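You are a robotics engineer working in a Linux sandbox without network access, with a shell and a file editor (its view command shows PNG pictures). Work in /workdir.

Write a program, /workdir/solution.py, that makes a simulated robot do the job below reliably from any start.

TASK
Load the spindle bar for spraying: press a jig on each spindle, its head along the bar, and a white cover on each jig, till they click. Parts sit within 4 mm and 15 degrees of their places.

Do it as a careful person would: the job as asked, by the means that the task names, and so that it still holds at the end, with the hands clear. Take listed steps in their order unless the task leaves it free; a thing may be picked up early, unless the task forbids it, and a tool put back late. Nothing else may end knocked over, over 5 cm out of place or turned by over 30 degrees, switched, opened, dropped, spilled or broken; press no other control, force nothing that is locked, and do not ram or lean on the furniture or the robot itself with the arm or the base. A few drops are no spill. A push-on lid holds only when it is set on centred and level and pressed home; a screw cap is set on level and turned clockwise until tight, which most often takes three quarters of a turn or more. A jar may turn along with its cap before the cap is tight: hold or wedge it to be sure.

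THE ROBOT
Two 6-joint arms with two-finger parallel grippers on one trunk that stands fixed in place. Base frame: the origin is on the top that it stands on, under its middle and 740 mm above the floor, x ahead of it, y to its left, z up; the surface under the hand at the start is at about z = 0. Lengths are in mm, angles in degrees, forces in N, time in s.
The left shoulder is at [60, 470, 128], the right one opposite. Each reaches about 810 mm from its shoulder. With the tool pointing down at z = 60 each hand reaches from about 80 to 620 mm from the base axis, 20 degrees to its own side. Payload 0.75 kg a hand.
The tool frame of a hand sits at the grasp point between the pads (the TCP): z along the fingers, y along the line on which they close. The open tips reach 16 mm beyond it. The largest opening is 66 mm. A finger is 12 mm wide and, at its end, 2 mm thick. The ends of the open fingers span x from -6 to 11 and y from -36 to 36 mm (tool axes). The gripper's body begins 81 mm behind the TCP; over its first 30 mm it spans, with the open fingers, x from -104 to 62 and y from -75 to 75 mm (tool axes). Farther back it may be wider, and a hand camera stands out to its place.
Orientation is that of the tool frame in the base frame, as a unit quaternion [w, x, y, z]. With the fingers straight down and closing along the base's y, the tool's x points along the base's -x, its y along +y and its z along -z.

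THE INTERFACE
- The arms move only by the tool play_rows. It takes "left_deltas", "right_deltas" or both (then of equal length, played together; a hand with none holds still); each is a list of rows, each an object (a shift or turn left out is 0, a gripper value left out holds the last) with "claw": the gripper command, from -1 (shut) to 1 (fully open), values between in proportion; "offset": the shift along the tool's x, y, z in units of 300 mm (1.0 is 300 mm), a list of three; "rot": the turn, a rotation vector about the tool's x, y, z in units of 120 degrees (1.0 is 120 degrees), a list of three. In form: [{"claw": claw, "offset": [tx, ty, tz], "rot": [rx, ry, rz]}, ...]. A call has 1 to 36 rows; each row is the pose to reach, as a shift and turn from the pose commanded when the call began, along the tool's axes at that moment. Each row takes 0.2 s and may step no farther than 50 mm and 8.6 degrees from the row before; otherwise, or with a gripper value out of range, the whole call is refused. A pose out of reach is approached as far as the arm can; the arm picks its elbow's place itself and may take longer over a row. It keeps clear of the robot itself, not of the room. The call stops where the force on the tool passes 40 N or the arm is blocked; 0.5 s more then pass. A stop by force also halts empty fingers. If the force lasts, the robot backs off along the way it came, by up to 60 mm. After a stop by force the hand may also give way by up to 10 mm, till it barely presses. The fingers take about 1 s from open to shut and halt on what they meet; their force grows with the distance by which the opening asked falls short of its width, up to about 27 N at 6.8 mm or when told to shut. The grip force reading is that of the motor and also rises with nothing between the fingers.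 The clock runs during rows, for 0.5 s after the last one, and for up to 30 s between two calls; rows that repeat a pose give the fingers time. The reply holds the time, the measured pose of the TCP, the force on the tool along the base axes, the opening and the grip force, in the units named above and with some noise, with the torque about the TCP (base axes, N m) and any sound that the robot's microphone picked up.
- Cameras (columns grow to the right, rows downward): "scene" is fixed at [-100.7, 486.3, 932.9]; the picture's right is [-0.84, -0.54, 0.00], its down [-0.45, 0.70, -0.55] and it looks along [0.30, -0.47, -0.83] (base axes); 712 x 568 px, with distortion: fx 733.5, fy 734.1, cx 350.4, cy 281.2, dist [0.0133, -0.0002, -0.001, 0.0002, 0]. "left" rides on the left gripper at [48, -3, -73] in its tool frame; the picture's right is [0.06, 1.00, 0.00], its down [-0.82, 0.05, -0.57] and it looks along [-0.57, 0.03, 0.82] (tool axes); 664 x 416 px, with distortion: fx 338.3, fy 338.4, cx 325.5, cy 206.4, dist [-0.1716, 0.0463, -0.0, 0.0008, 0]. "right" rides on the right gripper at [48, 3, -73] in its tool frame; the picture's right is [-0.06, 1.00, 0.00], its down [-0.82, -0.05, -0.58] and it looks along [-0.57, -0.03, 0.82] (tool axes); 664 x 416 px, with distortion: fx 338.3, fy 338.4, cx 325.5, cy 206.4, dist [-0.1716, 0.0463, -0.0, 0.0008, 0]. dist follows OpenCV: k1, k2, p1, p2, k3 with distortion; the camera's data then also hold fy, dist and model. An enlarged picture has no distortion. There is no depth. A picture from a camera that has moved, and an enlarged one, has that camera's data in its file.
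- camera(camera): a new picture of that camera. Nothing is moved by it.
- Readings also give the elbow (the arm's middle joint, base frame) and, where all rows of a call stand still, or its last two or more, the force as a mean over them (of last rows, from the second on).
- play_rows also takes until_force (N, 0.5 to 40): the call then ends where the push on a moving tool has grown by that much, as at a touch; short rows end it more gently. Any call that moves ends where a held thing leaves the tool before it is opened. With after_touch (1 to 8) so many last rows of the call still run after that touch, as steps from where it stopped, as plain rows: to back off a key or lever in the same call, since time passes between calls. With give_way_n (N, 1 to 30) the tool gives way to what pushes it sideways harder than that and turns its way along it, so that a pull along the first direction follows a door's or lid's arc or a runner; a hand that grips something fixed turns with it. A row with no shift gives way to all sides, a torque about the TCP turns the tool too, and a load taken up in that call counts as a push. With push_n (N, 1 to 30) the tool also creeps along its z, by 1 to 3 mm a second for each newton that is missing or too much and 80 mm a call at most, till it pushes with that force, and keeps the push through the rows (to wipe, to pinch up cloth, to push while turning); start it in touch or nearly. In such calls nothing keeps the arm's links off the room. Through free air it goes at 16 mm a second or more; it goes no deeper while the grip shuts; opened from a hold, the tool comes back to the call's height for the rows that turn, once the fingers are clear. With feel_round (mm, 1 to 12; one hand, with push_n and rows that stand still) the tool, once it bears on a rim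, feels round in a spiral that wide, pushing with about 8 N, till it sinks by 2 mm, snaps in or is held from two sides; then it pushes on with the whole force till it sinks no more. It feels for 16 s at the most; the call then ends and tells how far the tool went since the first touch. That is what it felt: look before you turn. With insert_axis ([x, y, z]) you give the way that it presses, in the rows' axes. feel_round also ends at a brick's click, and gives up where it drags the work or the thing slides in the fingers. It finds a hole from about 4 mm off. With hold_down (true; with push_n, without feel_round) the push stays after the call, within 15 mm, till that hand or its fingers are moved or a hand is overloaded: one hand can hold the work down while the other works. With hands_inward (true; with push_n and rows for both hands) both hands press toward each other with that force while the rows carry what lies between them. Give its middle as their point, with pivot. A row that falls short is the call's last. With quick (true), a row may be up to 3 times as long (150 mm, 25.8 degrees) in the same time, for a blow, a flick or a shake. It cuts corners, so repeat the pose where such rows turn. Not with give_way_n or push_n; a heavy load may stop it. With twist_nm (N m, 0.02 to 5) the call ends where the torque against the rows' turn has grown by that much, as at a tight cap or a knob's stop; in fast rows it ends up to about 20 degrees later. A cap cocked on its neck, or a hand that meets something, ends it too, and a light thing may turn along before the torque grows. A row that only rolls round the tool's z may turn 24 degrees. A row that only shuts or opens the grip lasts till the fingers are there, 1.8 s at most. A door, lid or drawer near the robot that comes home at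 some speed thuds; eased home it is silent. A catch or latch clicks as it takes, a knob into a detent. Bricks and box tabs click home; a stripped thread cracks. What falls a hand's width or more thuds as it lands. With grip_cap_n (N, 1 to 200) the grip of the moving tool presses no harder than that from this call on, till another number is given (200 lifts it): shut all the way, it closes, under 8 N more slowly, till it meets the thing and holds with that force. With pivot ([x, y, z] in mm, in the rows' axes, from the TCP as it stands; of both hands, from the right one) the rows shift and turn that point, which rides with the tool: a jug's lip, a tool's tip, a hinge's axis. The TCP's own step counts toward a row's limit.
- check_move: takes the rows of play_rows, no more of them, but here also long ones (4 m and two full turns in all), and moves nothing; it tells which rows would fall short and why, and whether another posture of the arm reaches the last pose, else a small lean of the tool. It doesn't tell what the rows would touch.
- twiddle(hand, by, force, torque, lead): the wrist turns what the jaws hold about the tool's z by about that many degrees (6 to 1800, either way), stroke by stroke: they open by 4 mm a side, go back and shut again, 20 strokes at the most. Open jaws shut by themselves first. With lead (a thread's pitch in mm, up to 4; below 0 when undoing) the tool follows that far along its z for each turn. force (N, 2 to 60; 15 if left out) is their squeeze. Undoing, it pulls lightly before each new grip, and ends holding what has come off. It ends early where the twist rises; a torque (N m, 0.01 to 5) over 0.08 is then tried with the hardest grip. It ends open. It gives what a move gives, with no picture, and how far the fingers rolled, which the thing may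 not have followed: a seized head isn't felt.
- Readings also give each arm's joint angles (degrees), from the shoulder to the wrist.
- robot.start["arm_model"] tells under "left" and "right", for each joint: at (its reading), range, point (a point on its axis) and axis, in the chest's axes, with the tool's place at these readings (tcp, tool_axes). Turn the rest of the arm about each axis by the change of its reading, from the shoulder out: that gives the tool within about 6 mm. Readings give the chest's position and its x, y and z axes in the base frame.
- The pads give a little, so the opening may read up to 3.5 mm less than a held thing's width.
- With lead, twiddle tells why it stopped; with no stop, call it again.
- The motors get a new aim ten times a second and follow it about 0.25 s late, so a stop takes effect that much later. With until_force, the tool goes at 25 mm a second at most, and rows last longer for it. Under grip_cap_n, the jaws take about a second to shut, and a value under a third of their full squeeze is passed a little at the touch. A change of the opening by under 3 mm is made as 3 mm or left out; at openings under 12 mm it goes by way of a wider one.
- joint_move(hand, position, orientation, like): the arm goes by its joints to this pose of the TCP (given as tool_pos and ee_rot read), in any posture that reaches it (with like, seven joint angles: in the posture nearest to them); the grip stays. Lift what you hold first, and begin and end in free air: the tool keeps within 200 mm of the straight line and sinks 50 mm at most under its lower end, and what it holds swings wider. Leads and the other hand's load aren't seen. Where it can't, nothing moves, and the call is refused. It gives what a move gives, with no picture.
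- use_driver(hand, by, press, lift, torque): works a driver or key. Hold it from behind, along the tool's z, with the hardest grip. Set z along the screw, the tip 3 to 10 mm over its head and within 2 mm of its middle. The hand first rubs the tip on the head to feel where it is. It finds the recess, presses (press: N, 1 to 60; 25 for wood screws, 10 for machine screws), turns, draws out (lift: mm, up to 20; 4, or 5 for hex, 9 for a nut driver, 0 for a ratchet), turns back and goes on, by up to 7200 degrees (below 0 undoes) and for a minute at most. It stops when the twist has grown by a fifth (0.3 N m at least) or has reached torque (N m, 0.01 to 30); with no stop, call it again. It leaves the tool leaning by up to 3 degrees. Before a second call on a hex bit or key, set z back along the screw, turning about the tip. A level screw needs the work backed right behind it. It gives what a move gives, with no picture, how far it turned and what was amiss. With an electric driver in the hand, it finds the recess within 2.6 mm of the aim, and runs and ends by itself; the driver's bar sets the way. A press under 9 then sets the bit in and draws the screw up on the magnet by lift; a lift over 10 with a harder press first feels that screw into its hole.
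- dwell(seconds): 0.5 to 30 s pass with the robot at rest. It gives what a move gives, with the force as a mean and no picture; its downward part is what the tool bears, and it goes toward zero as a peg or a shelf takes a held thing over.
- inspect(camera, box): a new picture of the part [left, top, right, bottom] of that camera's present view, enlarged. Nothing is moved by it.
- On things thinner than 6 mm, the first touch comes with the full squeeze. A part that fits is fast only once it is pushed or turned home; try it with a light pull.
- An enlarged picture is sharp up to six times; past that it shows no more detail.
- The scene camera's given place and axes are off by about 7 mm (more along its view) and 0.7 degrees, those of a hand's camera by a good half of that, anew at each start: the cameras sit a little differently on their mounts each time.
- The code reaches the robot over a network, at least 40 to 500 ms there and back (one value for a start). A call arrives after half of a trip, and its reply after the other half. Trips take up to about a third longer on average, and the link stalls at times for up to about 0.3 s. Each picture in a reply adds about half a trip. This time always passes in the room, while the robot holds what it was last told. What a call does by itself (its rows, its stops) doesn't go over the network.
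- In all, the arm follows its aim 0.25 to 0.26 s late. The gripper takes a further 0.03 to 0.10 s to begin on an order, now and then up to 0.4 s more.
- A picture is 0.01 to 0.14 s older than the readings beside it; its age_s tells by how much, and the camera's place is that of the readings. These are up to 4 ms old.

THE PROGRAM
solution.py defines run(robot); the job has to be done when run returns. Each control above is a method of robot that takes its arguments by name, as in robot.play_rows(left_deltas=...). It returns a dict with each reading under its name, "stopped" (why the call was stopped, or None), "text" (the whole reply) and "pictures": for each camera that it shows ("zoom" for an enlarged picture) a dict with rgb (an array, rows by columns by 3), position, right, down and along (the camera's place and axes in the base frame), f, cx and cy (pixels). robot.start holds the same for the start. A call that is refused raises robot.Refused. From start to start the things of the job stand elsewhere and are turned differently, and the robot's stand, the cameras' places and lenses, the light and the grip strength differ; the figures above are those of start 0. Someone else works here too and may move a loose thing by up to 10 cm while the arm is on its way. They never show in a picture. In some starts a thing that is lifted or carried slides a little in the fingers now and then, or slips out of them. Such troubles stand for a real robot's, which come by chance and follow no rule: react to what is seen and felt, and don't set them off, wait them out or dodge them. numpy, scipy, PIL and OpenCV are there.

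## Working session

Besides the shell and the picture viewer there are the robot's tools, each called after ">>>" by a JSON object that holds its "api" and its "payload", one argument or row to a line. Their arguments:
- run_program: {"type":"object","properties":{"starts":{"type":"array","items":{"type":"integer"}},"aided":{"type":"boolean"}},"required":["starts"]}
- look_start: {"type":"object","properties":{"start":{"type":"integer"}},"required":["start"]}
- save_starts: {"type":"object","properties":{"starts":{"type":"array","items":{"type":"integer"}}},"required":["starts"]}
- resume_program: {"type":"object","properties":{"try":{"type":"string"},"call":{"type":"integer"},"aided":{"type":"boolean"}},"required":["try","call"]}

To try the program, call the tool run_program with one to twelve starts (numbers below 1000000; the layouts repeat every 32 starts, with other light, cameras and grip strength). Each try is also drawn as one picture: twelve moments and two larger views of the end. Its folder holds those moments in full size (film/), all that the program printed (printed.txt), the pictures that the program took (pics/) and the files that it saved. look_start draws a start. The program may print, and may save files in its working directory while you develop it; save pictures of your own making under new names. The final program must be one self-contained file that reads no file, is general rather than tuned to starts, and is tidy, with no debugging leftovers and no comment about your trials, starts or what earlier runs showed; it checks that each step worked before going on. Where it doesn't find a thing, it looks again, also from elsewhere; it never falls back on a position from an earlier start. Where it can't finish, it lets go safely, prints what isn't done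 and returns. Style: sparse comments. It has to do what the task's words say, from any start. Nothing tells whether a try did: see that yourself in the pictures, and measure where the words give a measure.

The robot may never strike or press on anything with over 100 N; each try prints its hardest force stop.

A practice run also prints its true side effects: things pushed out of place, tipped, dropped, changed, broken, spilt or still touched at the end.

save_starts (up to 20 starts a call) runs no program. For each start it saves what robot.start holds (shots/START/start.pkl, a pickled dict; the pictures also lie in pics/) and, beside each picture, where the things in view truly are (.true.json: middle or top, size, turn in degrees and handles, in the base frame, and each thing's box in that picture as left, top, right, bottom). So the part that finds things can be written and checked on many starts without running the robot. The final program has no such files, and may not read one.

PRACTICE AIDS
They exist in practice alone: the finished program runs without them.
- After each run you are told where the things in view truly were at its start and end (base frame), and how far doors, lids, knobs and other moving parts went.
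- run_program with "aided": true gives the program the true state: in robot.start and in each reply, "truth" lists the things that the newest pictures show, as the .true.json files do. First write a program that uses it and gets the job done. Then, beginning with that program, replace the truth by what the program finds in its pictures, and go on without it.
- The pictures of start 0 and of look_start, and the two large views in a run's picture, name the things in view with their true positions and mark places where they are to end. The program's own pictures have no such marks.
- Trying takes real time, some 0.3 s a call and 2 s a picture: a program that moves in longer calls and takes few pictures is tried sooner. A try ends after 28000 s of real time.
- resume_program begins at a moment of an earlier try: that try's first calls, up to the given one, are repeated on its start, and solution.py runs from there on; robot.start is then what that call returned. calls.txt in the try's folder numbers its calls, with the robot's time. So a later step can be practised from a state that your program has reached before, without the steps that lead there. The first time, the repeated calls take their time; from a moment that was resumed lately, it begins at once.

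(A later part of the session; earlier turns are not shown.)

```bash
cd /workdir && cat src/g_plan.py
```

```text
# ---------------------------------------------------------------- grasps and rests

# A tool pose in a part's axes, the width between the fingers there, and whether the part can be mounted so.
# A nudge is a grasp that is off centre or askew: the closing fingers draw the part into the grasp called centred.
Grasp = collections.namedtuple("Grasp", "pose width cost mounts centred", defaults=[None])


class Grasps:
    def __init__(self, rows):
        self.rows = list(rows)
        self.poses, self.widths, self.costs, self.mounts = (np.array([row[k] for row in self.rows]) for k in range(4))
        self.nudges = np.array([row.centred is not None for row in self.rows])

    def above_table(self, T, slack=0.0):
        """Which grasps of a part at T keep the hand off the table."""
        good = np.zeros(len(self.poses), bool)
        for width in np.unique(self.widths):
            good[self.widths == width] = table_clearance(T @ self.poses[self.widths == width], width + slack) > 1.2
        return good


def grasp_rows(shape, point, frame, lean, depth, width, cost, mounts, nudges=False):
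    """Both ways round, the hand leans in over a point of the part with its fingertips by depth beyond it."""
    beyond = (depth - 6 * abs(np.sin(np.radians(lean)))) / np.cos(np.radians(lean))
    for flip in spin(2, [0, 180]):
        hand = pose(spin(1, lean) @ flip) @ shift([0, 0, beyond] - FINGER_TIP)
        T = pose(frame, point) @ hand
        # Seen end on, a cover doesn't tell how it lies in the fingers.
        end_on = ramp(abs(T[0, :3] @ SIGHT), 0.8, 0.94) if shape is COVER else 0
        if end_on == 1 or clearance(T, width + 8, shape.points[::2]) < 2.5:
            continue
        grasp = Grasp(T, width, cost + 4 * end_on + 2 * (shape is JIG and T[2, 0] > 0.3 and T[2, 3] < 60), mounts)
        yield grasp
        for sign, (aside, yaw) in itertools.product((-1, 1), [(10, 0), (min(20, 28 - width / 2), 0), (0, 20), (0, 38)] * nudges):
            T = pose(frame, point) @ pose(spin(2, sign * yaw), (0, sign * aside, 0)) @ hand
            span = next((span for span in range(int(width), 59, 2) if clearance(T, span + 4, shape.points[::2]) > 2), None)
            if span:
                yield Grasp(T, span, abs(lean) / 30 + yaw / 20, False, grasp)


def jig_grasps():
    """Across the socket from any side, across the neck, and across the head from above."""
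    sideways = np.array([[0, 1, 0], [0, 0, -1], [-1, 0, 0]], float)
    for height, roll, lean, depth in itertools.product((12, 19, 26, 32), range(0, 360, 15), (-45, -30, -15, 0, 15, 27, 35, 42), (5, 9)):
        cost = abs(height - 26) / 8 + 2 * abs(np.sin(np.radians(roll))) + (depth < 9) / 2
        yield from grasp_rows(JIG, (0, 0, height), spin(2, roll) @ sideways, lean, depth, 12, cost, True, (height, roll % 180, depth) == (26, 0, 5))
    for roll, lean in itertools.product((0, 180), (-30, -15, 0, 10)):
        yield from grasp_rows(JIG, (0, 3.2, 51), spin(2, roll) @ sideways, lean, 7, 10.5, 3, True)
    for x, lean in itertools.product((-17, 17), range(-45, 46, 15)):
        yield from grasp_rows(JIG, (x, 0, 86), spin(1, 180), lean, 8, 20, 2 + abs(lean) / 30, True)


def cover_grasps():
    """Across the walls from the crown or the open side; and from the walls' edges to the crown, the deeper the better."""
    edgewise = [(90, 1, 10.5, 28.8, 0), (70, -1.2, 3, 33.2, 2), (90, 1, 5, 29, 4), (90, 0, -5.5, 29, 30)]
    for x, lean in itertools.product((0, -12, 12, -26, 26), range(-60, 61, 15)):
        cost, ear = abs(x) / 8 + abs(lean) / 30, 2.6 * (abs(x) > 20)
        for depth, extra in ((9, 0), (4, 1)) if not ear else ():
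            yield from grasp_rows(COVER, (x, 0, 2), spin(1, 180), lean, depth, 24.2, cost + extra, abs(lean) < 50, x == 0)
            yield from grasp_rows(COVER, (x, 0, -4), np.eye(3), lean, depth, 24.2, cost + extra, False, x == 0)
        for sign, (roll, z, depth, width, extra) in itertools.product((-1, 1), edgewise):
            frame = spin(0, sign * roll) @ spin(1, 180)
            yield from grasp_rows(COVER, (x, 0, z - ear / 2), frame, lean, depth, width + ear, cost + extra + ear, False, x == 0 and extra > 2)


def pressing(point, yaws, leans):
    """Tool poses that set the fingertips on a point from above."""
    return np.array([pose(spin(2, yaw) @ spin(1, 180 + lean), point) @ shift([5 * np.sign(lean), 0, 0] - FINGER_TIP)
                     for yaw in yaws for lean in leans])


JIG.grasps, COVER.grasps = Grasps(jig_grasps()), Grasps(cover_grasps())


def tipped(shape, rest, a, b, angle):
    """A rest turned about the line from a to b on the table; let go there, the part falls back."""
    T = shift(*a, 0) @ pose(rot(angle * unit([*np.subtract(b, a), 0]))) @ shift(-a[0], -a[1], 0) @ rest
    return [raised(T, -apply(T, shape.points)[:, 2].min()), rest]


# Ways to put a part on the table: its pose when it is let go, and the pose that it then takes.
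FACE_DOWN, FACE_UP = pose(spin(0, 87), (0, 50, 6.4)), pose(spin(0, -90), (0, -50, 10.5))
JIG.rests = np.array([[FACE_DOWN] * 2, [FACE_UP] * 2] + [
    tipped(JIG, rest, (s * x, 50), (s * 31, -35), -s * angle)
    for angle in (30, 55) for rest, x in ((FACE_DOWN, 0), (FACE_UP, 31)) for s in (-1, 1)])
JIG.rest_costs = [0, 0] + [5] * 4 + [9] * 4
STANDING, ON_CROWN = shift(0, 0, 15.8), pose(spin(0, 180), (0, 0, 15.5))
LYING, ON_END = pose(spin(0, [-90, 90]), (0, 0, 12.1)), pose(spin(1, [-90, 90]), (0, 0, 36.1))
COVER.rests = np.array([[rest] * 2 for rest in (STANDING, *LYING, *ON_END, ON_CROWN)])
COVER.rest_costs = [0, 0, 0, 0, 0, 20]
SPOTS = (pose(p=grid(np.arange(120, 361, 40), np.arange(-360, 401, 40), [0]))[:, None] @ pose(spin(2, np.arange(0, 360, 30)))).reshape(-1, 4, 4)
SHARED_SPOT = np.array([240.0, 0, 0])


# ---------------------------------------------------------------- planning

EASY_LIMITS = LIMITS + [[4, -4], [2, -4], [10, -3], [6, -6], [4, -4], [6, -6]]


class Move:
    """An arm takes a part and lets it go at goal: on a spindle, or on the table, where it comes to rest. A nudge has no goal."""

    def __init__(self, cost, arm=None, part=None, grasp=None, goal=None, pin=None, rest=None):
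        self.cost, self.arm, self.part, self.grasp = cost, arm, part, grasp
        self.goal, self.pin, self.rest = goal, pin, rest


def strain(arm, poses):
    """Cost of an arm's way in to these tool poses and up from them; infinite where it can't go."""
    q = arm.model.solve(np.array([poses, poses @ shift(0, 0, -STANDOFF), raised(poses, LIFT)]))
    spare = room(q, EASY_LIMITS).min(0)
    return np.where((spare > 0) & (np.ptp(q, axis=0).max(-1) < 40), 10 / (np.abs(spare) + 5), np.inf)


@functools.lru_cache(maxsize=None)
def spot_strains(arm, shape, rest):
    """The grasps that can mount a part from this rest, and their costs at each spot."""
    T, grasps = shape.rests[rest, 1], shape.grasps
    good = np.flatnonzero(grasps.mounts & grasps.above_table(T, WIDE))
    costs = [strain(arm, SPOTS @ T @ grasps.poses[grasp]) + grasps.costs[grasp] for grasp in good]
    return good, np.reshape(costs, (len(good), len(SPOTS))).astype(np.float32)


def crowding(T, width, cloud, picking=True):
    """Cost of how close the hand passes things on its way in to T and up from it, and the opening to have there."""
    options = [(np.inf, width + NARROW)]
    cloud = cloud[norm(cloud - apply(T, [0, 0, -120]), axis=1) < 215]
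    for opening, extra in ((width + NARROW, 2.5), (width + WIDE, 0)):
        if picking and table_clearance(T, opening) < 1.2:
            break
        least = 8.0
        for leg in [(T @ shift(0, 0, -back), opening) for back in (0, 15, 30, STANDOFF)] + [(raised(T, up), width) for up in (LIFT / 2, LIFT)]:
            least = min(least, clearance(*leg, cloud, limit=8.0))
            if least < -1.5:
                return min(options)
        options.append((extra + (8 - least) / 1.5 + 4 * max(0, 2 - least), opening))
    return min(options)


class Planner:
    """Finds moves for the loose parts of one shape; if an arm holds one, for that part as it is held."""

    def __init__(self, scene, arms, shape):
        self.scene, self.arms, self.shape, self.grasps = scene, arms, shape, shape.grasps
        self.parts = [part for part in scene.of(shape) if part.pin is None]
        self.holder = next((arm for arm in arms if arm.held and arm.held[0].shape is shape), None)
        if self.holder:
            part, in_hand = self.holder.held
            self.parts = [part]
            mounts = shape is JIG or (abs(in_hand[1, 1]) > 0.9 and in_hand[2, 2] < -0.5)
            self.grasps = Grasps(self.grasps.rows + [Grasp(inv(in_hand), self.holder.opening, np.inf, mounts)])
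        self.to_come = scene.jigs_to_come()
        self.clouds = {part: scene.cloud(part) for part in self.parts}
        self.goals = [(pin, scene.place(shape, pin) @ turn) for pin in scene.open_pins(shape) for turn in HALF_TURNS]
        self.pins = [pin for pin, _ in self.goals]
        self.mounting = np.array([[np.where(self.grasps.mounts & self.grasps.above_table(goal), strain(arm, goal @ self.grasps.poses), np.inf)
                                   for _, goal in self.goals] for arm in arms]).reshape(len(arms), len(self.goals), len(self.grasps.poses))
        self.known = {}

    def crowding(self, part, T, grasp, picking=True, later=False):
        """With later, also the jigs that are still to be mounted are in the way."""
        if self.holder and T is part.pose:
            return 0.0
        key = part, T.tobytes(), grasp, picking, later
            cloud = np.vstack([self.clouds[part], self.to_come]) if later else self.clouds[part]
            self.known[key] = crowding(T @ self.grasps.poses[grasp], self.grasps.widths[grasp], cloud, picking)[0]

    def picking(self, part, T, nudges=False):
        """Cost of each grasp, or each nudge, for each arm, apart from crowding."""
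        costs = np.full((len(self.arms), len(self.grasps.poses)), np.inf)
        if self.holder and T is part.pose:
            costs[self.arms.index(self.holder), -1] = 0
            return costs
        good = self.grasps.above_table(T, NARROW) & (self.grasps.nudges == nudges)
        costs[:, good] = [strain(arm, T @ self.grasps.poses[good]) + self.grasps.costs[good] for arm in self.arms]
        for failed in self.scene.failed:
            moved, turned = gap(T @ self.grasps.poses, failed)
            costs += 2 * np.exp(-moved / 25) * (1 + 3 * np.exp(-turned / 20))
        return costs

    def best_pick(self, part, T=None, later=False):
        T = part.pose if T is None else T
        return cheapest(self.picking(part, T), lambda _, grasp: self.crowding(part, T, grasp, later=later), 600)

    def hemmed_in(self):
        """For loose parts near the bar: the open spindles on which a jig would make them hard to take."""
        found = {}
        seats = {pin: self.scene.place(JIG, pin) for pin in self.scene.open_pins(JIG)}
        for part in self.parts:
            if seats and not self.holder and self.scene.behind_bar(part.centre) > -200:
                column = np.vstack([part.points[::3] + up * UP for up in range(0, 140, 10)])
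                pins = {pin for pin, seat in seats.items() if JIG.distance(apply(inv(seat), column)).min() < 6}
                index, cost = self.best_pick(part)
                if cost > 12:
                    pins |= {pin for pin, seat in seats.items() if norm(seat[:2, 3] - part.centre[:2]) < 140}
                elif self.best_pick(part, later=True)[1] > cost + 3:
                    T, width = part.pose @ self.grasps.poses[index[1]], self.grasps.widths[index[1]]
                    pins |= {pin for pin, seat in seats.items() if crowding(T, width, apply(seat, JIG.points))[0] > 4}
                if pins:
                    found[part] = np.isin(range(6), list(pins))
        return found

    def touches(self, part, T):
        """Whether the part at T would meet another loose one."""
        return any(self.shape.distance(apply(inv(T), other.points)).min() < 1.2 for other in self.scene.parts
                   if other is not part and other.pin is None and norm(other.centre - T[:3, 3]) < 200)

    def risk(self, part):
        """Cost of taking a part that lies under another one, or whose pose is in doubt."""
        buried = not self.holder and any(self.touches(part, raised(part.pose, up)) for up in (7, 14, 25))
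        return 8.0 * buried + 60 * max(0, 0.48 - part.score)

    def direct(self, part, T, pin_costs, later=False):
        """The best move that takes a part from T onto a spindle."""
        costs = self.picking(part, T)[:, None] + self.mounting + pin_costs[self.pins, None]
        costs[:, [self.touches(part, goal) for _, goal in self.goals]] = np.inf
        index, cost = cheapest(costs, lambda _, goal, grasp: self.crowding(part, T, grasp, True, later)
                               + self.crowding(part, self.goals[goal][1], grasp, False, later), 3000)
        if index is None:
            return Move(np.inf)
        pin, goal = self.goals[index[1]]
        return Move(cost, self.arms[index[0]], part, self.grasps.rows[index[2]], goal, pin)

    def staged(self, part, pin_costs):
        """The best move that puts a part down where it is easier to take onto a spindle."""
        picks = self.picking(part, part.pose)
        limit = self.best_pick(part)[1] + 8
        for grasp in np.flatnonzero(picks.min(0) < limit):
            picks[:, grasp] += self.crowding(part, part.pose, grasp)
        picks[picks >= limit] = np.inf
        cloud = self.clouds[part]
        things = cKDTree(cloud[cloud[:, 2] < 60, :2])
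        best = Move(np.inf)
        for k, (release, rest) in enumerate(self.shape.rests):
            usable = np.where(self.grasps.above_table(raised(release, 2.5 * bool(self.holder))), picks, np.inf)
            options = [np.unravel_index(flat, picks.shape) for flat in np.argsort(usable, axis=None)[:16] if np.isfinite(usable.flat[flat])]
            if not options or usable.min() + 5 + self.shape.rest_costs[k] > best.cost:
                continue
            footprints = apply(SPOTS @ rest, self.shape.points[::len(self.shape.points) // 25])[..., :2]
            free = things.query(footprints, distance_upper_bound=30)[0].min(1) > 20
            spots = SPOTS[free]
            onward = detour = 25 + pin_costs[self.pins].min(initial=99) + norm(spots[:, :3, 3] - SHARED_SPOT, axis=1) / 25
            for arm, mounting in zip(self.arms, (self.mounting + pin_costs[self.pins, None]).min(1, initial=np.inf)):
                good, costs = spot_strains(arm, self.shape, k)
                onward = np.minimum(onward, (costs[:, free] + mounting[good, None]).min(0, initial=np.inf))
            costs = np.array([picks[arm, grasp] + strain(self.arms[arm], spots @ release @ self.grasps.poses[grasp]) for arm, grasp in options])
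            costs += onward + norm(spots[:, :3, 3] - part.centre, axis=1) / 300 + 5 + 3 * part.moves + self.shape.rest_costs[k]

            @functools.lru_cache(maxsize=None)
            def hindrance(spot):
                return max(0, min(detour[spot], self.direct(part, spots[spot] @ rest, pin_costs, self.shape is COVER).cost) - onward[spot])

            def extra(option, spot):
                close = self.crowding(part, spots[spot] @ release, options[option][1], False)
                return close if np.isinf(close) else close + hindrance(spot)

            index, cost = cheapest(np.where(costs < best.cost, costs, np.inf), extra, 150)
            if cost < best.cost:
                arm, grasp = options[index[0]]
                best = Move(cost, self.arms[arm], part, self.grasps.rows[grasp], spots[index[1]] @ release, rest=spots[index[1]] @ rest)
        return best

    def nudged(self, part):
        """The best move that only draws a part along the table, to where it is easier to take."""
        def drawn(grasp):
            return part.pose @ self.grasps.poses[grasp] @ inv(self.grasps.rows[grasp].centred.pose)

        @functools.lru_cache(maxsize=None)
        def onward(key):
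            T = np.reshape(key, (4, 4))
            level = np.abs(T[2] - part.pose[2]) @ [20, 20, 20, 1] < 3
            return self.best_pick(part, T)[1] if level and self.shape.distance(apply(inv(T), self.clouds[part])).min() > 0 else np.inf

        def extra(_, grasp):
            close = self.crowding(part, part.pose, grasp)
            return close if np.isinf(close) else close + onward(tuple(drawn(grasp).round(3).flat))

        index, cost = cheapest(self.picking(part, part.pose, True), extra, 600)
        if index is None:
            return Move(np.inf)
        return Move(cost + 10 + 3 * part.moves, self.arms[index[0]], part, self.grasps.rows[index[1]], rest=drawn(index[1]))

    def pin_costs(self):
        """Spindles that many parts can reach are kept for later."""
        parts = [part for part in self.scene.of(self.shape) if part.pin is None and not (self.holder and part in self.parts)]
        demand = np.zeros(6)
        for part in parts:
            reachable = np.isfinite(self.picking(part, part.pose)[:, None] + self.mounting).any((0, 2))
            demand[list(itertools.compress(self.pins, reachable))] += 1
        return 0.7 * (demand - demand[demand > 0].min(initial=6)).clip(0)

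    def best_move(self, parts, mount, hemmed):
        """The best move of any of these parts; without mount they are only put down elsewhere."""
        moves, shared = [Move(np.inf)], self.pin_costs()
        pin_costs = {part: shared + 60 * sum(pins for other, pins in hemmed.items() if other is not part) for part in parts}

        def offer(part, move):
            move.cost += self.risk(part)
            moves.append(move)

        for part in parts if mount else []:
            offer(part, self.direct(part, part.pose, pin_costs[part]))
        for part in parts:
            picking = self.best_pick(part)[1]
            if min(move.cost for move in moves) > picking + self.risk(part) + 8:
                offer(part, self.staged(part, shared if part in hemmed else pin_costs[part]))
            if min(move.cost for move in moves) > 15 + self.risk(part) and picking > 11:
                offer(part, self.nudged(part))
        return min(moves, key=lambda move: move.cost)


def next_move(scene, arms):
    """Jigs come before covers; a cover is only moved early if it is in the way, or if the jigs would hem it in."""
    jigs, covers = Planner(scene, arms, JIG), Planner(scene, arms, COVER)
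    if covers.holder or not jigs.goals:
        return covers.best_move(covers.parts, not jigs.goals, {})
    hemmed = {**jigs.hemmed_in(), **covers.hemmed_in()}
    move = jigs.best_move(jigs.parts, True, hemmed)
    if move.cost > 12 and not jigs.holder:
        awkward = [jig for jig in jigs.parts if jigs.best_pick(jig)[1] > 6]
        early = [cover for cover in covers.parts if cover in hemmed
                 or (not cover.moves and any(norm(cover.centre - jig.centre) < 110 for jig in awkward))]
        move = min(move, covers.best_move(early, False, {}), key=lambda option: option.cost)
    return move
```

```bash
cd /workdir && cat src/f_arm.py src/b_shapes.py
```

```text
# ---------------------------------------------------------------- arms

MIRROR = np.array([-1, 1, 1, -1, 1, -1])
PARK = np.array([0.0, -22, 92, 0, 100, 0])
# Postures of the left arm from which its camera sees the table from many sides.
SURVEY = np.array([[-12, -22, 112, -8, 90, 56], [-6, -4, 90, -2, 100, 80], [2, 10, 68, -14, 114, 144], [-8, -22, 112, -26, 60, 146],
                   [-70, -2, 104, 56, 34, 120], [-48, 20, 66, -4, 50, 112], [-22, 0, 94, -50, 96, 0], [-74, 34, 42, 40, 90, -96],
                   [-72, -22, 106, -20, 72, -66], [-72, -23, 123, 2, 72, -58], [-70, -23, 120, 0, 66, -116],
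                   [-28, -6, 106, -64, 60, -76]], float)
# The joints have friction and are soft: the command must lead them, turning backward and forward, and more under a load.
LEADS = np.array([[-0.12, -0.15, 0, -0.2, -0.18, -0.2], [0.08, -0.2, 0, 0.2, 0.25, 0.15]])
LIFT_LEADS = np.array([[0, 0, 0], [1.75, 2.25, 1], [-3.3, 2.3, 1], [0, 0, 0], [0, 0, 0], [0, 0, 0]])     # per metre of reach
GIVE = np.array([0.2, 0.2, 0.2, 0.7, 0.7, 0.7])     # per N m
WIDE, NARROW = 12.0, 7.0        # by how much the fingers open beyond a part
STANDOFF, LIFT = 45.0, 50.0
WAYS_UP = np.vstack([UP] + [spin(2, range(0, 360, 45)) @ spin(1, tilt) @ UP for tilt in (25, 50, 75)])


class Trouble(Exception):
    """A step didn't work."""


class NoWay(Trouble):
    """A move wasn't begun."""


class Arm:
    """One arm. Joint angles are as the robot reads them; tool poses are the corrected ones."""

    def __init__(self, robot, side, scene):
        self.robot, self.side, self.scene = robot, side, scene
        self.held = None        # (part, its pose in the hand)
        self.model = Model(side, robot.start)
        self.heard = set()
        self.take(robot.start)
        self.command, self.anchored = self.q, False
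        self.leads = LEADS.copy()

    def take(self, reply):
        w, *xyz = reply[self.side + "_ee_rot"]
        self.q = inverse(self.side, pose(Rotation.from_quat([*xyz, w]).as_matrix(), reply[self.side + "_tool_pos"]))
        self.opening = float(reply[self.side + "_opening"])
        self.force = np.array(reply[self.side + "_force"])
        self.reply = reply
        heard = [line for line in reply.get("text", "").splitlines() if line.startswith("heard")]
        self.heard |= {sound for line in heard for sound in ("snap", "click", "pop", "thud") if sound in line}
        if heard or reply.get('stopped'): log('   !!', self.side, heard, reply.get('stopped'), reply['clock'])  #dev

    @property
    def tool(self):
        return self.model.tool(self.q)

    @property
    def clicked(self):
        return bool(self.heard & {"snap", "click"})

    @property
    def load(self):
        return self.held and (self.held[0].shape, self.held[1])

    @property
    def bears(self):
        """Whether the hand pushes on something harder than the joints' friction can make it seem."""
        return self.force[2] > 12 or norm(self.force) > 19

    def cloud(self, robot=KEEP_OUT):
        return self.scene.cloud(*(self.held or ())[:1], robot=robot)

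    def lead(self, q, way):
        """By how much the command must lead joints that turn this way (-1 to 1)."""
        tool, elbow, wrist = forward(self.side, q)
        reach = (np.array([elbow, wrist, tool[:3, 3]]) - SHOULDER[self.side]) @ spin(2, q[0])[:, 0] / 1000
        return (1 - way) / 2 * (self.leads[0] - LIFT_LEADS @ reach) + (1 + way) / 2 * self.leads[1]

    def anchor(self):
        """Makes the commanded pose a known one again."""
        command = self.q + self.lead(self.q, 0)
        T = forward(self.side, command)[0]
        *xyz, w = Rotation.from_matrix(T[:3, :3]).as_quat().tolist()
        with contextlib.suppress(self.robot.Refused):
            self.take(self.robot.joint_move(hand=self.side, position=T[:3, 3].tolist(), orientation=[w, *xyz]))
            self.command, self.anchored = command, True

    def play(self, path, opening=None, **options):
        """Plays joint angles as rows. Returns why it stopped, or None."""
        path = list(path)
        while path:
            back = inv(forward(self.side, self.command)[0])
            rows = []
            for q in path[:36]:
                step = back @ forward(self.side, q)[0]
                turn = rotvec(step[:3, :3])
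                if rows and (norm(turn) > 115 or norm(step[:3, 3]) > 290):
                    break
                rows.append({"offset": (step[:3, 3] / 300).tolist(), "rot": (turn / 120).tolist()})
                if opening is not None:
                    rows[-1]["claw"] = float(np.clip(opening / 33 - 1, -1, 1))
            try:
                self.take(self.robot.play_rows(**{self.side + "_deltas": rows}, **options))
            except self.robot.Refused as refusal:
                return str(refusal)
            self.command, path = path[len(rows) - 1], path[len(rows):]
            stopped = self.reply["stopped"] or ("hand out of reach" in self.reply["text"] and "the hand can't get there")
            if stopped:
                self.command, self.anchored = self.q, False
                return stopped
        return None

    def steps(self, corners, shift_step=40, turn_step=7.5):
        """Rows along straight joint paths from the commanded angles through the corners."""
        path = [self.command]
        for q in corners:
            fine = np.linspace(path[-1], q, 21)
            poses = forward(self.side, fine)[0]
            moved, turned = gap(poses[1:], poses[:-1])
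            count = 20 * max(moved.max() / shift_step, turned.max() / turn_step, np.abs(fine[1] - fine[0]).max() / (1.5 * turn_step))
            path += list(np.linspace(path[-1], q, int(count) + 2)[1:])
        return path[1:]

    def shortfall(self, q):
        """Tells if the arm has come to rest far from these joint angles; its command is then unknown."""
        moved, turned = gap(self.tool, self.model.tool(q))
        if moved > 8 or turned > 2.5: log('   short', round(moved, 1), round(turned, 1), (self.q - q).round(1), extra(self))  #dev
        if moved > 45 or turned > 9:
            self.anchored = False
            return "the arm fell short"
        return None

    def go(self, *corners, opening=None):
        if not self.anchored:
            self.anchor()
        way = corners[-1] - ([self.q] + list(corners))[-2]
        last = corners[-1] + self.lead(corners[-1], np.clip(way, -1, 1))
        stopped = self.play(self.steps([*corners[:-1], last]) + [last], opening) or self.shortfall(corners[-1])
        if stopped:
            raise Trouble(stopped)

    def look(self):
        return View(self.robot.camera(camera=self.side)["pictures"][self.side], self.model, self.opening)

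    def is_free(self, corners, cloud, opening, margin):
        """Whether the straight joint paths through the corners keep clear; near the ends it may be tighter."""
        counts = [int(np.abs(b - a) @ [0.7, 0.7, 0.6, 0.3, 0.3, 0.2] + 2) for a, b in zip(corners, corners[1:])]
        q = np.vstack([np.linspace(a, b, n) for a, b, n in zip(corners, corners[1:], counts)])
        poses = self.model.tool(q)
        held = self.load
        heights = table_clearance(poses, opening)
        if held:
            heights = np.minimum(heights, apply(poses @ held[1], held[0].points[::5])[..., 2].min(1))

        def spare(k):
            return min(heights[k], clearance(poses[k], opening, cloud, held))

        moved = np.r_[0, np.cumsum(np.abs(np.diff(q, axis=0)).max(1))]
        needed = np.minimum(margin, np.minimum(spare(0) + moved, max(spare(-1), -1) + moved[-1] - moved) - 1)
        return room(q[1:]).min() > min(0, room(q[0])) and all(spare(k) >= needed[k] for k in np.argsort(heights))

    def route(self, start, goal, cloud, opening, margin):
        """Corners of a free joint path, or None."""
        def lifted(q, by):
            back = np.clip(q[1] - PARK[1], 0, by)
            return q - [0, back, 1.25 * by - back, 0, 0, 0]

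        options = [[]] + [[lifted(start, a)] * (a > 0) + [lifted(goal, b)] * (b > 0)
                          for a, b in sorted(itertools.product((0, 8, 18, 32), repeat=2), key=sum)[1:]]
        random = np.random.default_rng(0)
        for k in range(90):
            swing = [random.uniform(-0.3, 0) * (k % 3 == 1), 0, 0, 0, 0, 0]
            ends = [lifted(q + q * swing, random.uniform(0, 30)) + random.normal(0, [4, 0, 6, 8, 8, 8]) for q in (start, goal)]
            options.append([ends[0], (start + goal) / 2 * [0.7, 0, 0, 1, 0, 1] + PARK, ends[1]] if k % 3 == 2 else ends)
        return next((via + [goal] for via in options if self.is_free([start, *via, goal], cloud, opening, margin)), None)

    def travel(self, goal, opening=None, needed=True):
        """Goes through free air to these joint angles; it passes close to things only if the move is needed."""
        widest = max(self.opening, opening or 0)
        for margin, robot in [(12, KEEP_OUT)] + [(5, KEEP_OUT), (3, BODY)] * needed:
            cloud = self.cloud(robot)
            cloud = cloud[thin_out(cloud, 5)]
            if room(goal) > 0 and clearance(self.model.tool(goal), widest, cloud) > (-2 if needed else 5):
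                corners = self.route(self.q, goal, cloud, widest, margin)
                if corners:
                    if margin < 12: log('  margin', margin)  #dev
                    return self.go(*corners, opening=opening)
        raise NoWay("no free way")

    def park(self):
        if np.abs(self.q - PARK).max() > 5:
            self.travel(PARK)

    def glide(self, T, step=8.0, learn=True, **options):
        """Takes the tool straight to T. Returns why it stopped, or None."""
        moved, turned = gap(self.tool, T)
        count = max(2, int(max(moved / step, turned / 4)) + 1)
        path = self.model.solve(blend(self.tool, T, np.arange(1, count + 1) / count))
        if room(path).min() < -4:
            raise NoWay("out of reach")
        if not self.anchored:
            self.anchor()
        rows, reached, way = [self.command], self.q, np.zeros(6)
        for q in path:
            turning = np.abs(q - reached) > 0.08
            way = np.where(turning, np.sign(q - reached), way)
            rows.append(np.where(turning, q + self.lead(q, way), rows[-1]))
            reached = np.where(turning, q, reached)
        stopped = self.play(self.steps(rows[1:]), **options) or self.shortfall(path[-1])
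        if learn and not stopped and not self.bears and np.abs(path[-1] - self.q).max() < 2.5:
            self.leads += 0.4 * np.clip(path[-1] - self.q, -1, 1) * [way < 0, way > 0] - 0.05 * (self.leads - LEADS)
            self.leads = np.clip(self.leads, LEADS - 1.2, LEADS + 1.2)
        return stopped

    def reach(self, T, **options):
        stopped = self.glide(T, **options)
        if stopped:
            raise Trouble(stopped)

    def settle(self, T, tolerance=1.0, tries=5, point=FINGER_TIP):
        """Corrects the command until this point of the tool rests where T has it."""
        for _ in range(tries):
            if self.bears or norm(apply(self.tool, point) - apply(T, point)) < tolerance:
                break
            self.reach(T)

    def leave(self):
        """Takes the hand up, or back if it is empty, by the way on which it catches least on anything."""
        T, cloud = self.tool, self.cloud()
        cloud = cloud[norm(cloud - apply(T, [0, 0, -60]), axis=1) < 220]
        before = distances(T, self.opening, cloud, self.load)
        cloud, before = cloud[before < LIFT + 5], np.minimum(before[before < LIFT + 5], 5)
        ways = np.vstack([WAYS_UP, -T[:3, 2]])
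        goals = pose(p=LIFT * ways) @ T

        def catching(k):
            return sum((before - distances(step, self.opening, cloud, self.load)).max(initial=0) ** 2
                       for step in blend(T, goals[k], np.arange(1, 11) / 10))

        costs = np.where(room(self.model.solve(goals)) > -2, 8 * (1 - ways @ ways[0 if self.held else -1]), np.inf)
        index, cost = cheapest(costs, catching, len(ways))
        if index is None or (cost > 400 and not self.held):
            raise NoWay("no way out")
        if cost > 0.3: log('  leave', ways[index].round(2), round(cost, 1))  #dev
        self.reach(goals[index], learn=False)

    def back_out(self):
        """Goes from among things into free air; empty fingers open first."""
        if not self.held and self.opening < 60:
            self.grip(self.opening + WIDE)
        if apply(self.tool, FINGER_TIP)[2] < 190:
            self.leave()

    def grip(self, opening):
        self.play([self.command] * 2, opening)

    def lead_for(self, force, point):
        """By how much the command must lead the joints to exert this force at a point."""
        local = apply(inv(self.tool), point)
        levers = (apply(self.model.tool(self.q + 0.01 * np.eye(6)), local) - point) / np.radians(0.01) / 1000
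        return GIVE * (levers @ force)

# ---------------------------------------------------------------- shapes

def refine(sheet, step):
    """Subdivides a grid of vertices (m, n, k) until no edge is longer than step."""
    for _ in range(2):
        counts = np.ceil(norm(np.diff(sheet[..., :3], axis=0), axis=-1).max(1) / step).clip(1).astype(int)
        strips = [np.linspace(a, b, n, endpoint=False) for a, b, n in zip(sheet, sheet[1:], counts)]
        sheet = np.concatenate(strips + [sheet[-1:]]).swapaxes(0, 1)
    return sheet


def thin_out(points, cell):
    """Indices of one point per cell."""
    key = np.floor(points / cell).astype(np.int64) @ [1 << 40, 1 << 20, 1]
    return np.unique(key, return_index=True)[1]


def lathe(profile, x=0.0, y=0.0, segments=16):
    a = np.linspace(0, 2 * np.pi, segments + 1)
    return np.array([np.c_[x + r * np.cos(a), y + r * np.sin(a), np.full(len(a), z)] for r, z in profile])


def plate(x, y, z):
    return grid(x, y, [z]).reshape(2, 2, 3)


def box_sides(x, y, z):
    ring = [(x[0], y[0]), (x[1], y[0]), (x[1], y[1]), (x[0], y[1]), (x[0], y[0])]
    return np.array([[(*corner, height) for corner in ring] for height in z], float)


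def arch(x, half, top, rise, feet, power=2.4):
    """U-shaped section at x, from the foot at -y over the top to the foot at +y."""
    a = np.linspace(np.pi, 0, 13)
    y = half * np.sign(np.cos(a)) * np.abs(np.cos(a)) ** (2 / power)
    z = top - rise + rise * np.abs(np.sin(a)) ** (2 / power)
    return np.c_[np.full(15, x), np.r_[-half, y, half], np.r_[feet[0], z, feet[1]]]


class Shape:
    """A body made of sheets: its possible outline edges, surface points and distance field."""

    def __init__(self, outlined, plain=(), step=2.5, field=True):
        edges = [self.edges_of(refine(sheet, step)) for sheet in outlined]
        self.edge_at, self.edge_along, self.side_a, self.side_b = np.concatenate(edges, 1)
        fine = np.vstack([refine(s, step * 0.28).reshape(-1, 3) for s in [*outlined, *plain]])
        self.points = fine[thin_out(fine, step)]
        self.low, self.high = fine.min(0), fine.max(0)
        self.centre = (self.low + self.high) / 2
        self.radius = norm(self.points - self.centre, axis=1).max()
        self.field = None
        if field:
            self.corner = self.low - 16
            empty = np.ones(np.ceil(self.high - self.low + 33).astype(int), bool)
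            empty[tuple(np.rint(fine - self.corner).astype(int).T)] = False
            self.field = ndimage.distance_transform_edt(empty).astype(np.float32)

    @staticmethod
    def edges_of(sheet):
        found = []
        for s in (sheet, sheet.swapaxes(0, 1)):
            at, along = (s[:, 1:] + s[:, :-1]) / 2, np.diff(s, axis=1)
            across = np.diff(at, axis=0)
            if np.allclose(s[0], s[-1]):
                sides = across, -np.roll(across, 1, 0)
                at, along = at[:-1], along[:-1]
            else:
                sides = np.concatenate([across, -across[-1:]]), np.concatenate([across[:1], -across])
            found.append(np.reshape([at, along, *sides], (4, -1, 3)))
        return np.concatenate(found, 1)

    def distance(self, points):
        """Distance from the surface, good up to 16 mm."""
        index = np.rint(points - self.corner).astype(np.int32)
        return self.field[tuple(np.clip(index[..., k], 0, self.field.shape[k] - 1) for k in range(3))]

    def displacement(self, A, B):
        """How far apart two poses put any of its points."""
        return norm(apply(A, self.points) - apply(B, self.points), axis=1).max()

    def hides(self, points, directions):
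        """Whether rays from these points run into the body."""
        steps = np.arange(0, 1.4 * self.radius, 1.1, dtype=np.float32)[:, None, None]
        return (self.distance(points.astype(np.float32) + steps * directions.astype(np.float32)) < 0.5).any(0)


def jig_shape():
    """Origin at the socket's mouth, z up the stem, x along the head, the long wall at +y."""
    socket = lathe([(3.8, 0), (6, 0), (6, 36), (6.3, 36.6), (6.3, 39.6), (3.5, 41.6)])
    neck = np.array([box_sides((-w, w), y, [z])[0] for z, w, y in
                     [(41, 5, (-2.6, 3.2)), (55, 5.3, (2.7, 6.8)), (64, 6.3, (5.9, 9.1)), (68, 7.6, (7.2, 9.7))]])
    sections = [(8, 100, 78, 68), (26, 100, 78, 68), (30, 99.6, 79, 69.5), (33, 96.5, 80, 70)]
    heads = [np.array([arch(sign * x, 9.8, top, top - 90, feet) for x, top, *feet in sections]) for sign in (-1, 1)]
    bridge = grid([-8, 8], [9.8], [68, 91]).reshape(2, 2, 3)
    ribs = [grid([x], [-8.5, 8.5], [79, 85]).reshape(2, 2, 3) for x in (-9, 9)]
    return Shape([socket, neck, *heads, bridge], ribs)


def cover_shape():
    """Origin in the middle, x along the cover, z toward its crown."""
    half = [(19.5, 12.1, 15.5, -13), (26.5, 12.1, 15.5, -15.8), (29, 12.1, 15.5, -15.8),
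            (33.1, 11.1, 15.2, -15.4), (35.1, 10.5, 12.5, -13.4), (36.1, 9.9, 10.8, -11.1)]
    sections = [(-x, *rest) for x, *rest in half[::-1]] + half
    return Shape([np.array([arch(x, w, top, top - 3.3, (foot, foot), 3.0) for x, w, top, foot in sections])])


JIG, COVER = jig_shape(), cover_shape()
JIG.name, COVER.name = "jig", "cover"

# The bar, rack and tray have x along their length and the origin on the table.
PINS = 90.0 * (np.arange(6) - 2.5)
BAR_TOP, SEAT_HEIGHT, PIN_TOP = 16.0, 36.0, 68.0
COVER_HEIGHT = 88.0     # of a seated cover's middle over its jig's origin
PIN = [(6.5, 16), (6.5, 19), (5, 19), (5, SEAT_HEIGHT), (3.1, SEAT_HEIGHT), (3.1, 64), (1.5, PIN_TOP)]
BAR = Shape([plate((-275, 275), (-25, 25), BAR_TOP)] + [lathe(PIN, x) for x in PINS],
            [box_sides((-275, 275), (-25, 25), (0, BAR_TOP))], step=3.5, field=False)
SPINDLE = Shape([lathe(PIN)], field=False)
HOLES = 44.0 * (np.arange(6) - 2.5)
RACK = Shape([plate((-135, 135), (-20, 20), 30)],
             [box_sides((-135, 135), (-20, 20), (0, 30)), plate((-152, 152), (-20, 20), 5)], step=3.5, field=False)
# The tray is light and catches on a finger, so it counts as 2 mm larger all round.
TRAY = Shape([plate((-90, 90), (-68, 68), 15)], [box_sides((-90, 90), (-68, 68), (0, 15))], step=3, field=False)
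# The leaflet is a tent; its origin is the middle of its front foot, and it faces +y.
LEAFLET = Shape([np.array([[(x, 0, 0), (x, -96, 265)] for x in (-210, 210)], float)],
                [np.array([[(x, -193, 0), (x, -96, 265)] for x in (-210, 210)], float)], step=7, field=False)

# Sections of a finger in tool axes: z, x from and to, y from and to (outward from the pad).
FINGER = np.array([(-73, -21, 21, 5, 26), (-58, -21, 21, 5, 26), (-50, -28, 28, 4.5, 26), (-42, -27, 27, 4, 24.5),
                   (-35, -24, 21.5, 3.4, 22), (-20, -17.5, 16.5, 2.3, 17), (0, -10, 12.5, 1, 9), (16, -3.5, 8.5, 0, 2)])
FINGER_TIP = np.array([2.5, 0.0, 16.0])
SIGHT = unit([-48, 0, 88])      # from the hand's camera to what it holds
HAND_BOXES = np.array([((-18, -76, -99), (28, 76, -73)), ((18, -14, -96), (64, 14, -69)),
                       ((-108, -23, -139), (-40, 23, -95)), ((-43, -22, -135), (15, 22, -85)),
                       ((-44, -44, -240), (44, 44, -132))], float)


def finger_corners(opening, sign, grow=0.0):
    return np.array([[(x, sign * (opening / 2 + y), z + grow) for x in (x0 - grow, x1 + grow) for y in (y0 - grow, y1 + grow)]
                     for z, x0, x1, y0, y1 in FINGER])


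def hand_corners(opening):
    boxes = [grid(*box.T) for box in HAND_BOXES]
    return np.vstack([finger_corners(opening, sign).reshape(-1, 3) for sign in (-1, 1)] + boxes)


def box_distance(outside):
    """Signed distance from the overshoots along three axes."""
    return np.sqrt(sum(np.maximum(d, 0) ** 2 for d in outside)) + np.minimum(np.maximum.reduce(outside), 0)


def finger_distance(points, opening):
    x, y, z = points[..., 0], np.abs(points[..., 1]) - opening / 2, points[..., 2]
    x0, x1, y0, y1 = (np.interp(z, FINGER[:, 0], FINGER[:, k]) for k in range(1, 5))
    return box_distance([0.93 * np.maximum(x0 - x, x - x1), np.maximum(y0 - y, 0.93 * (y - y1)), np.maximum(z - 16, -73 - z)])


def body_distance(points):
    return np.minimum.reduce([box_distance([np.maximum(low[k] - points[..., k], points[..., k] - high[k]) for k in range(3)])
                              for low, high in HAND_BOXES])
```

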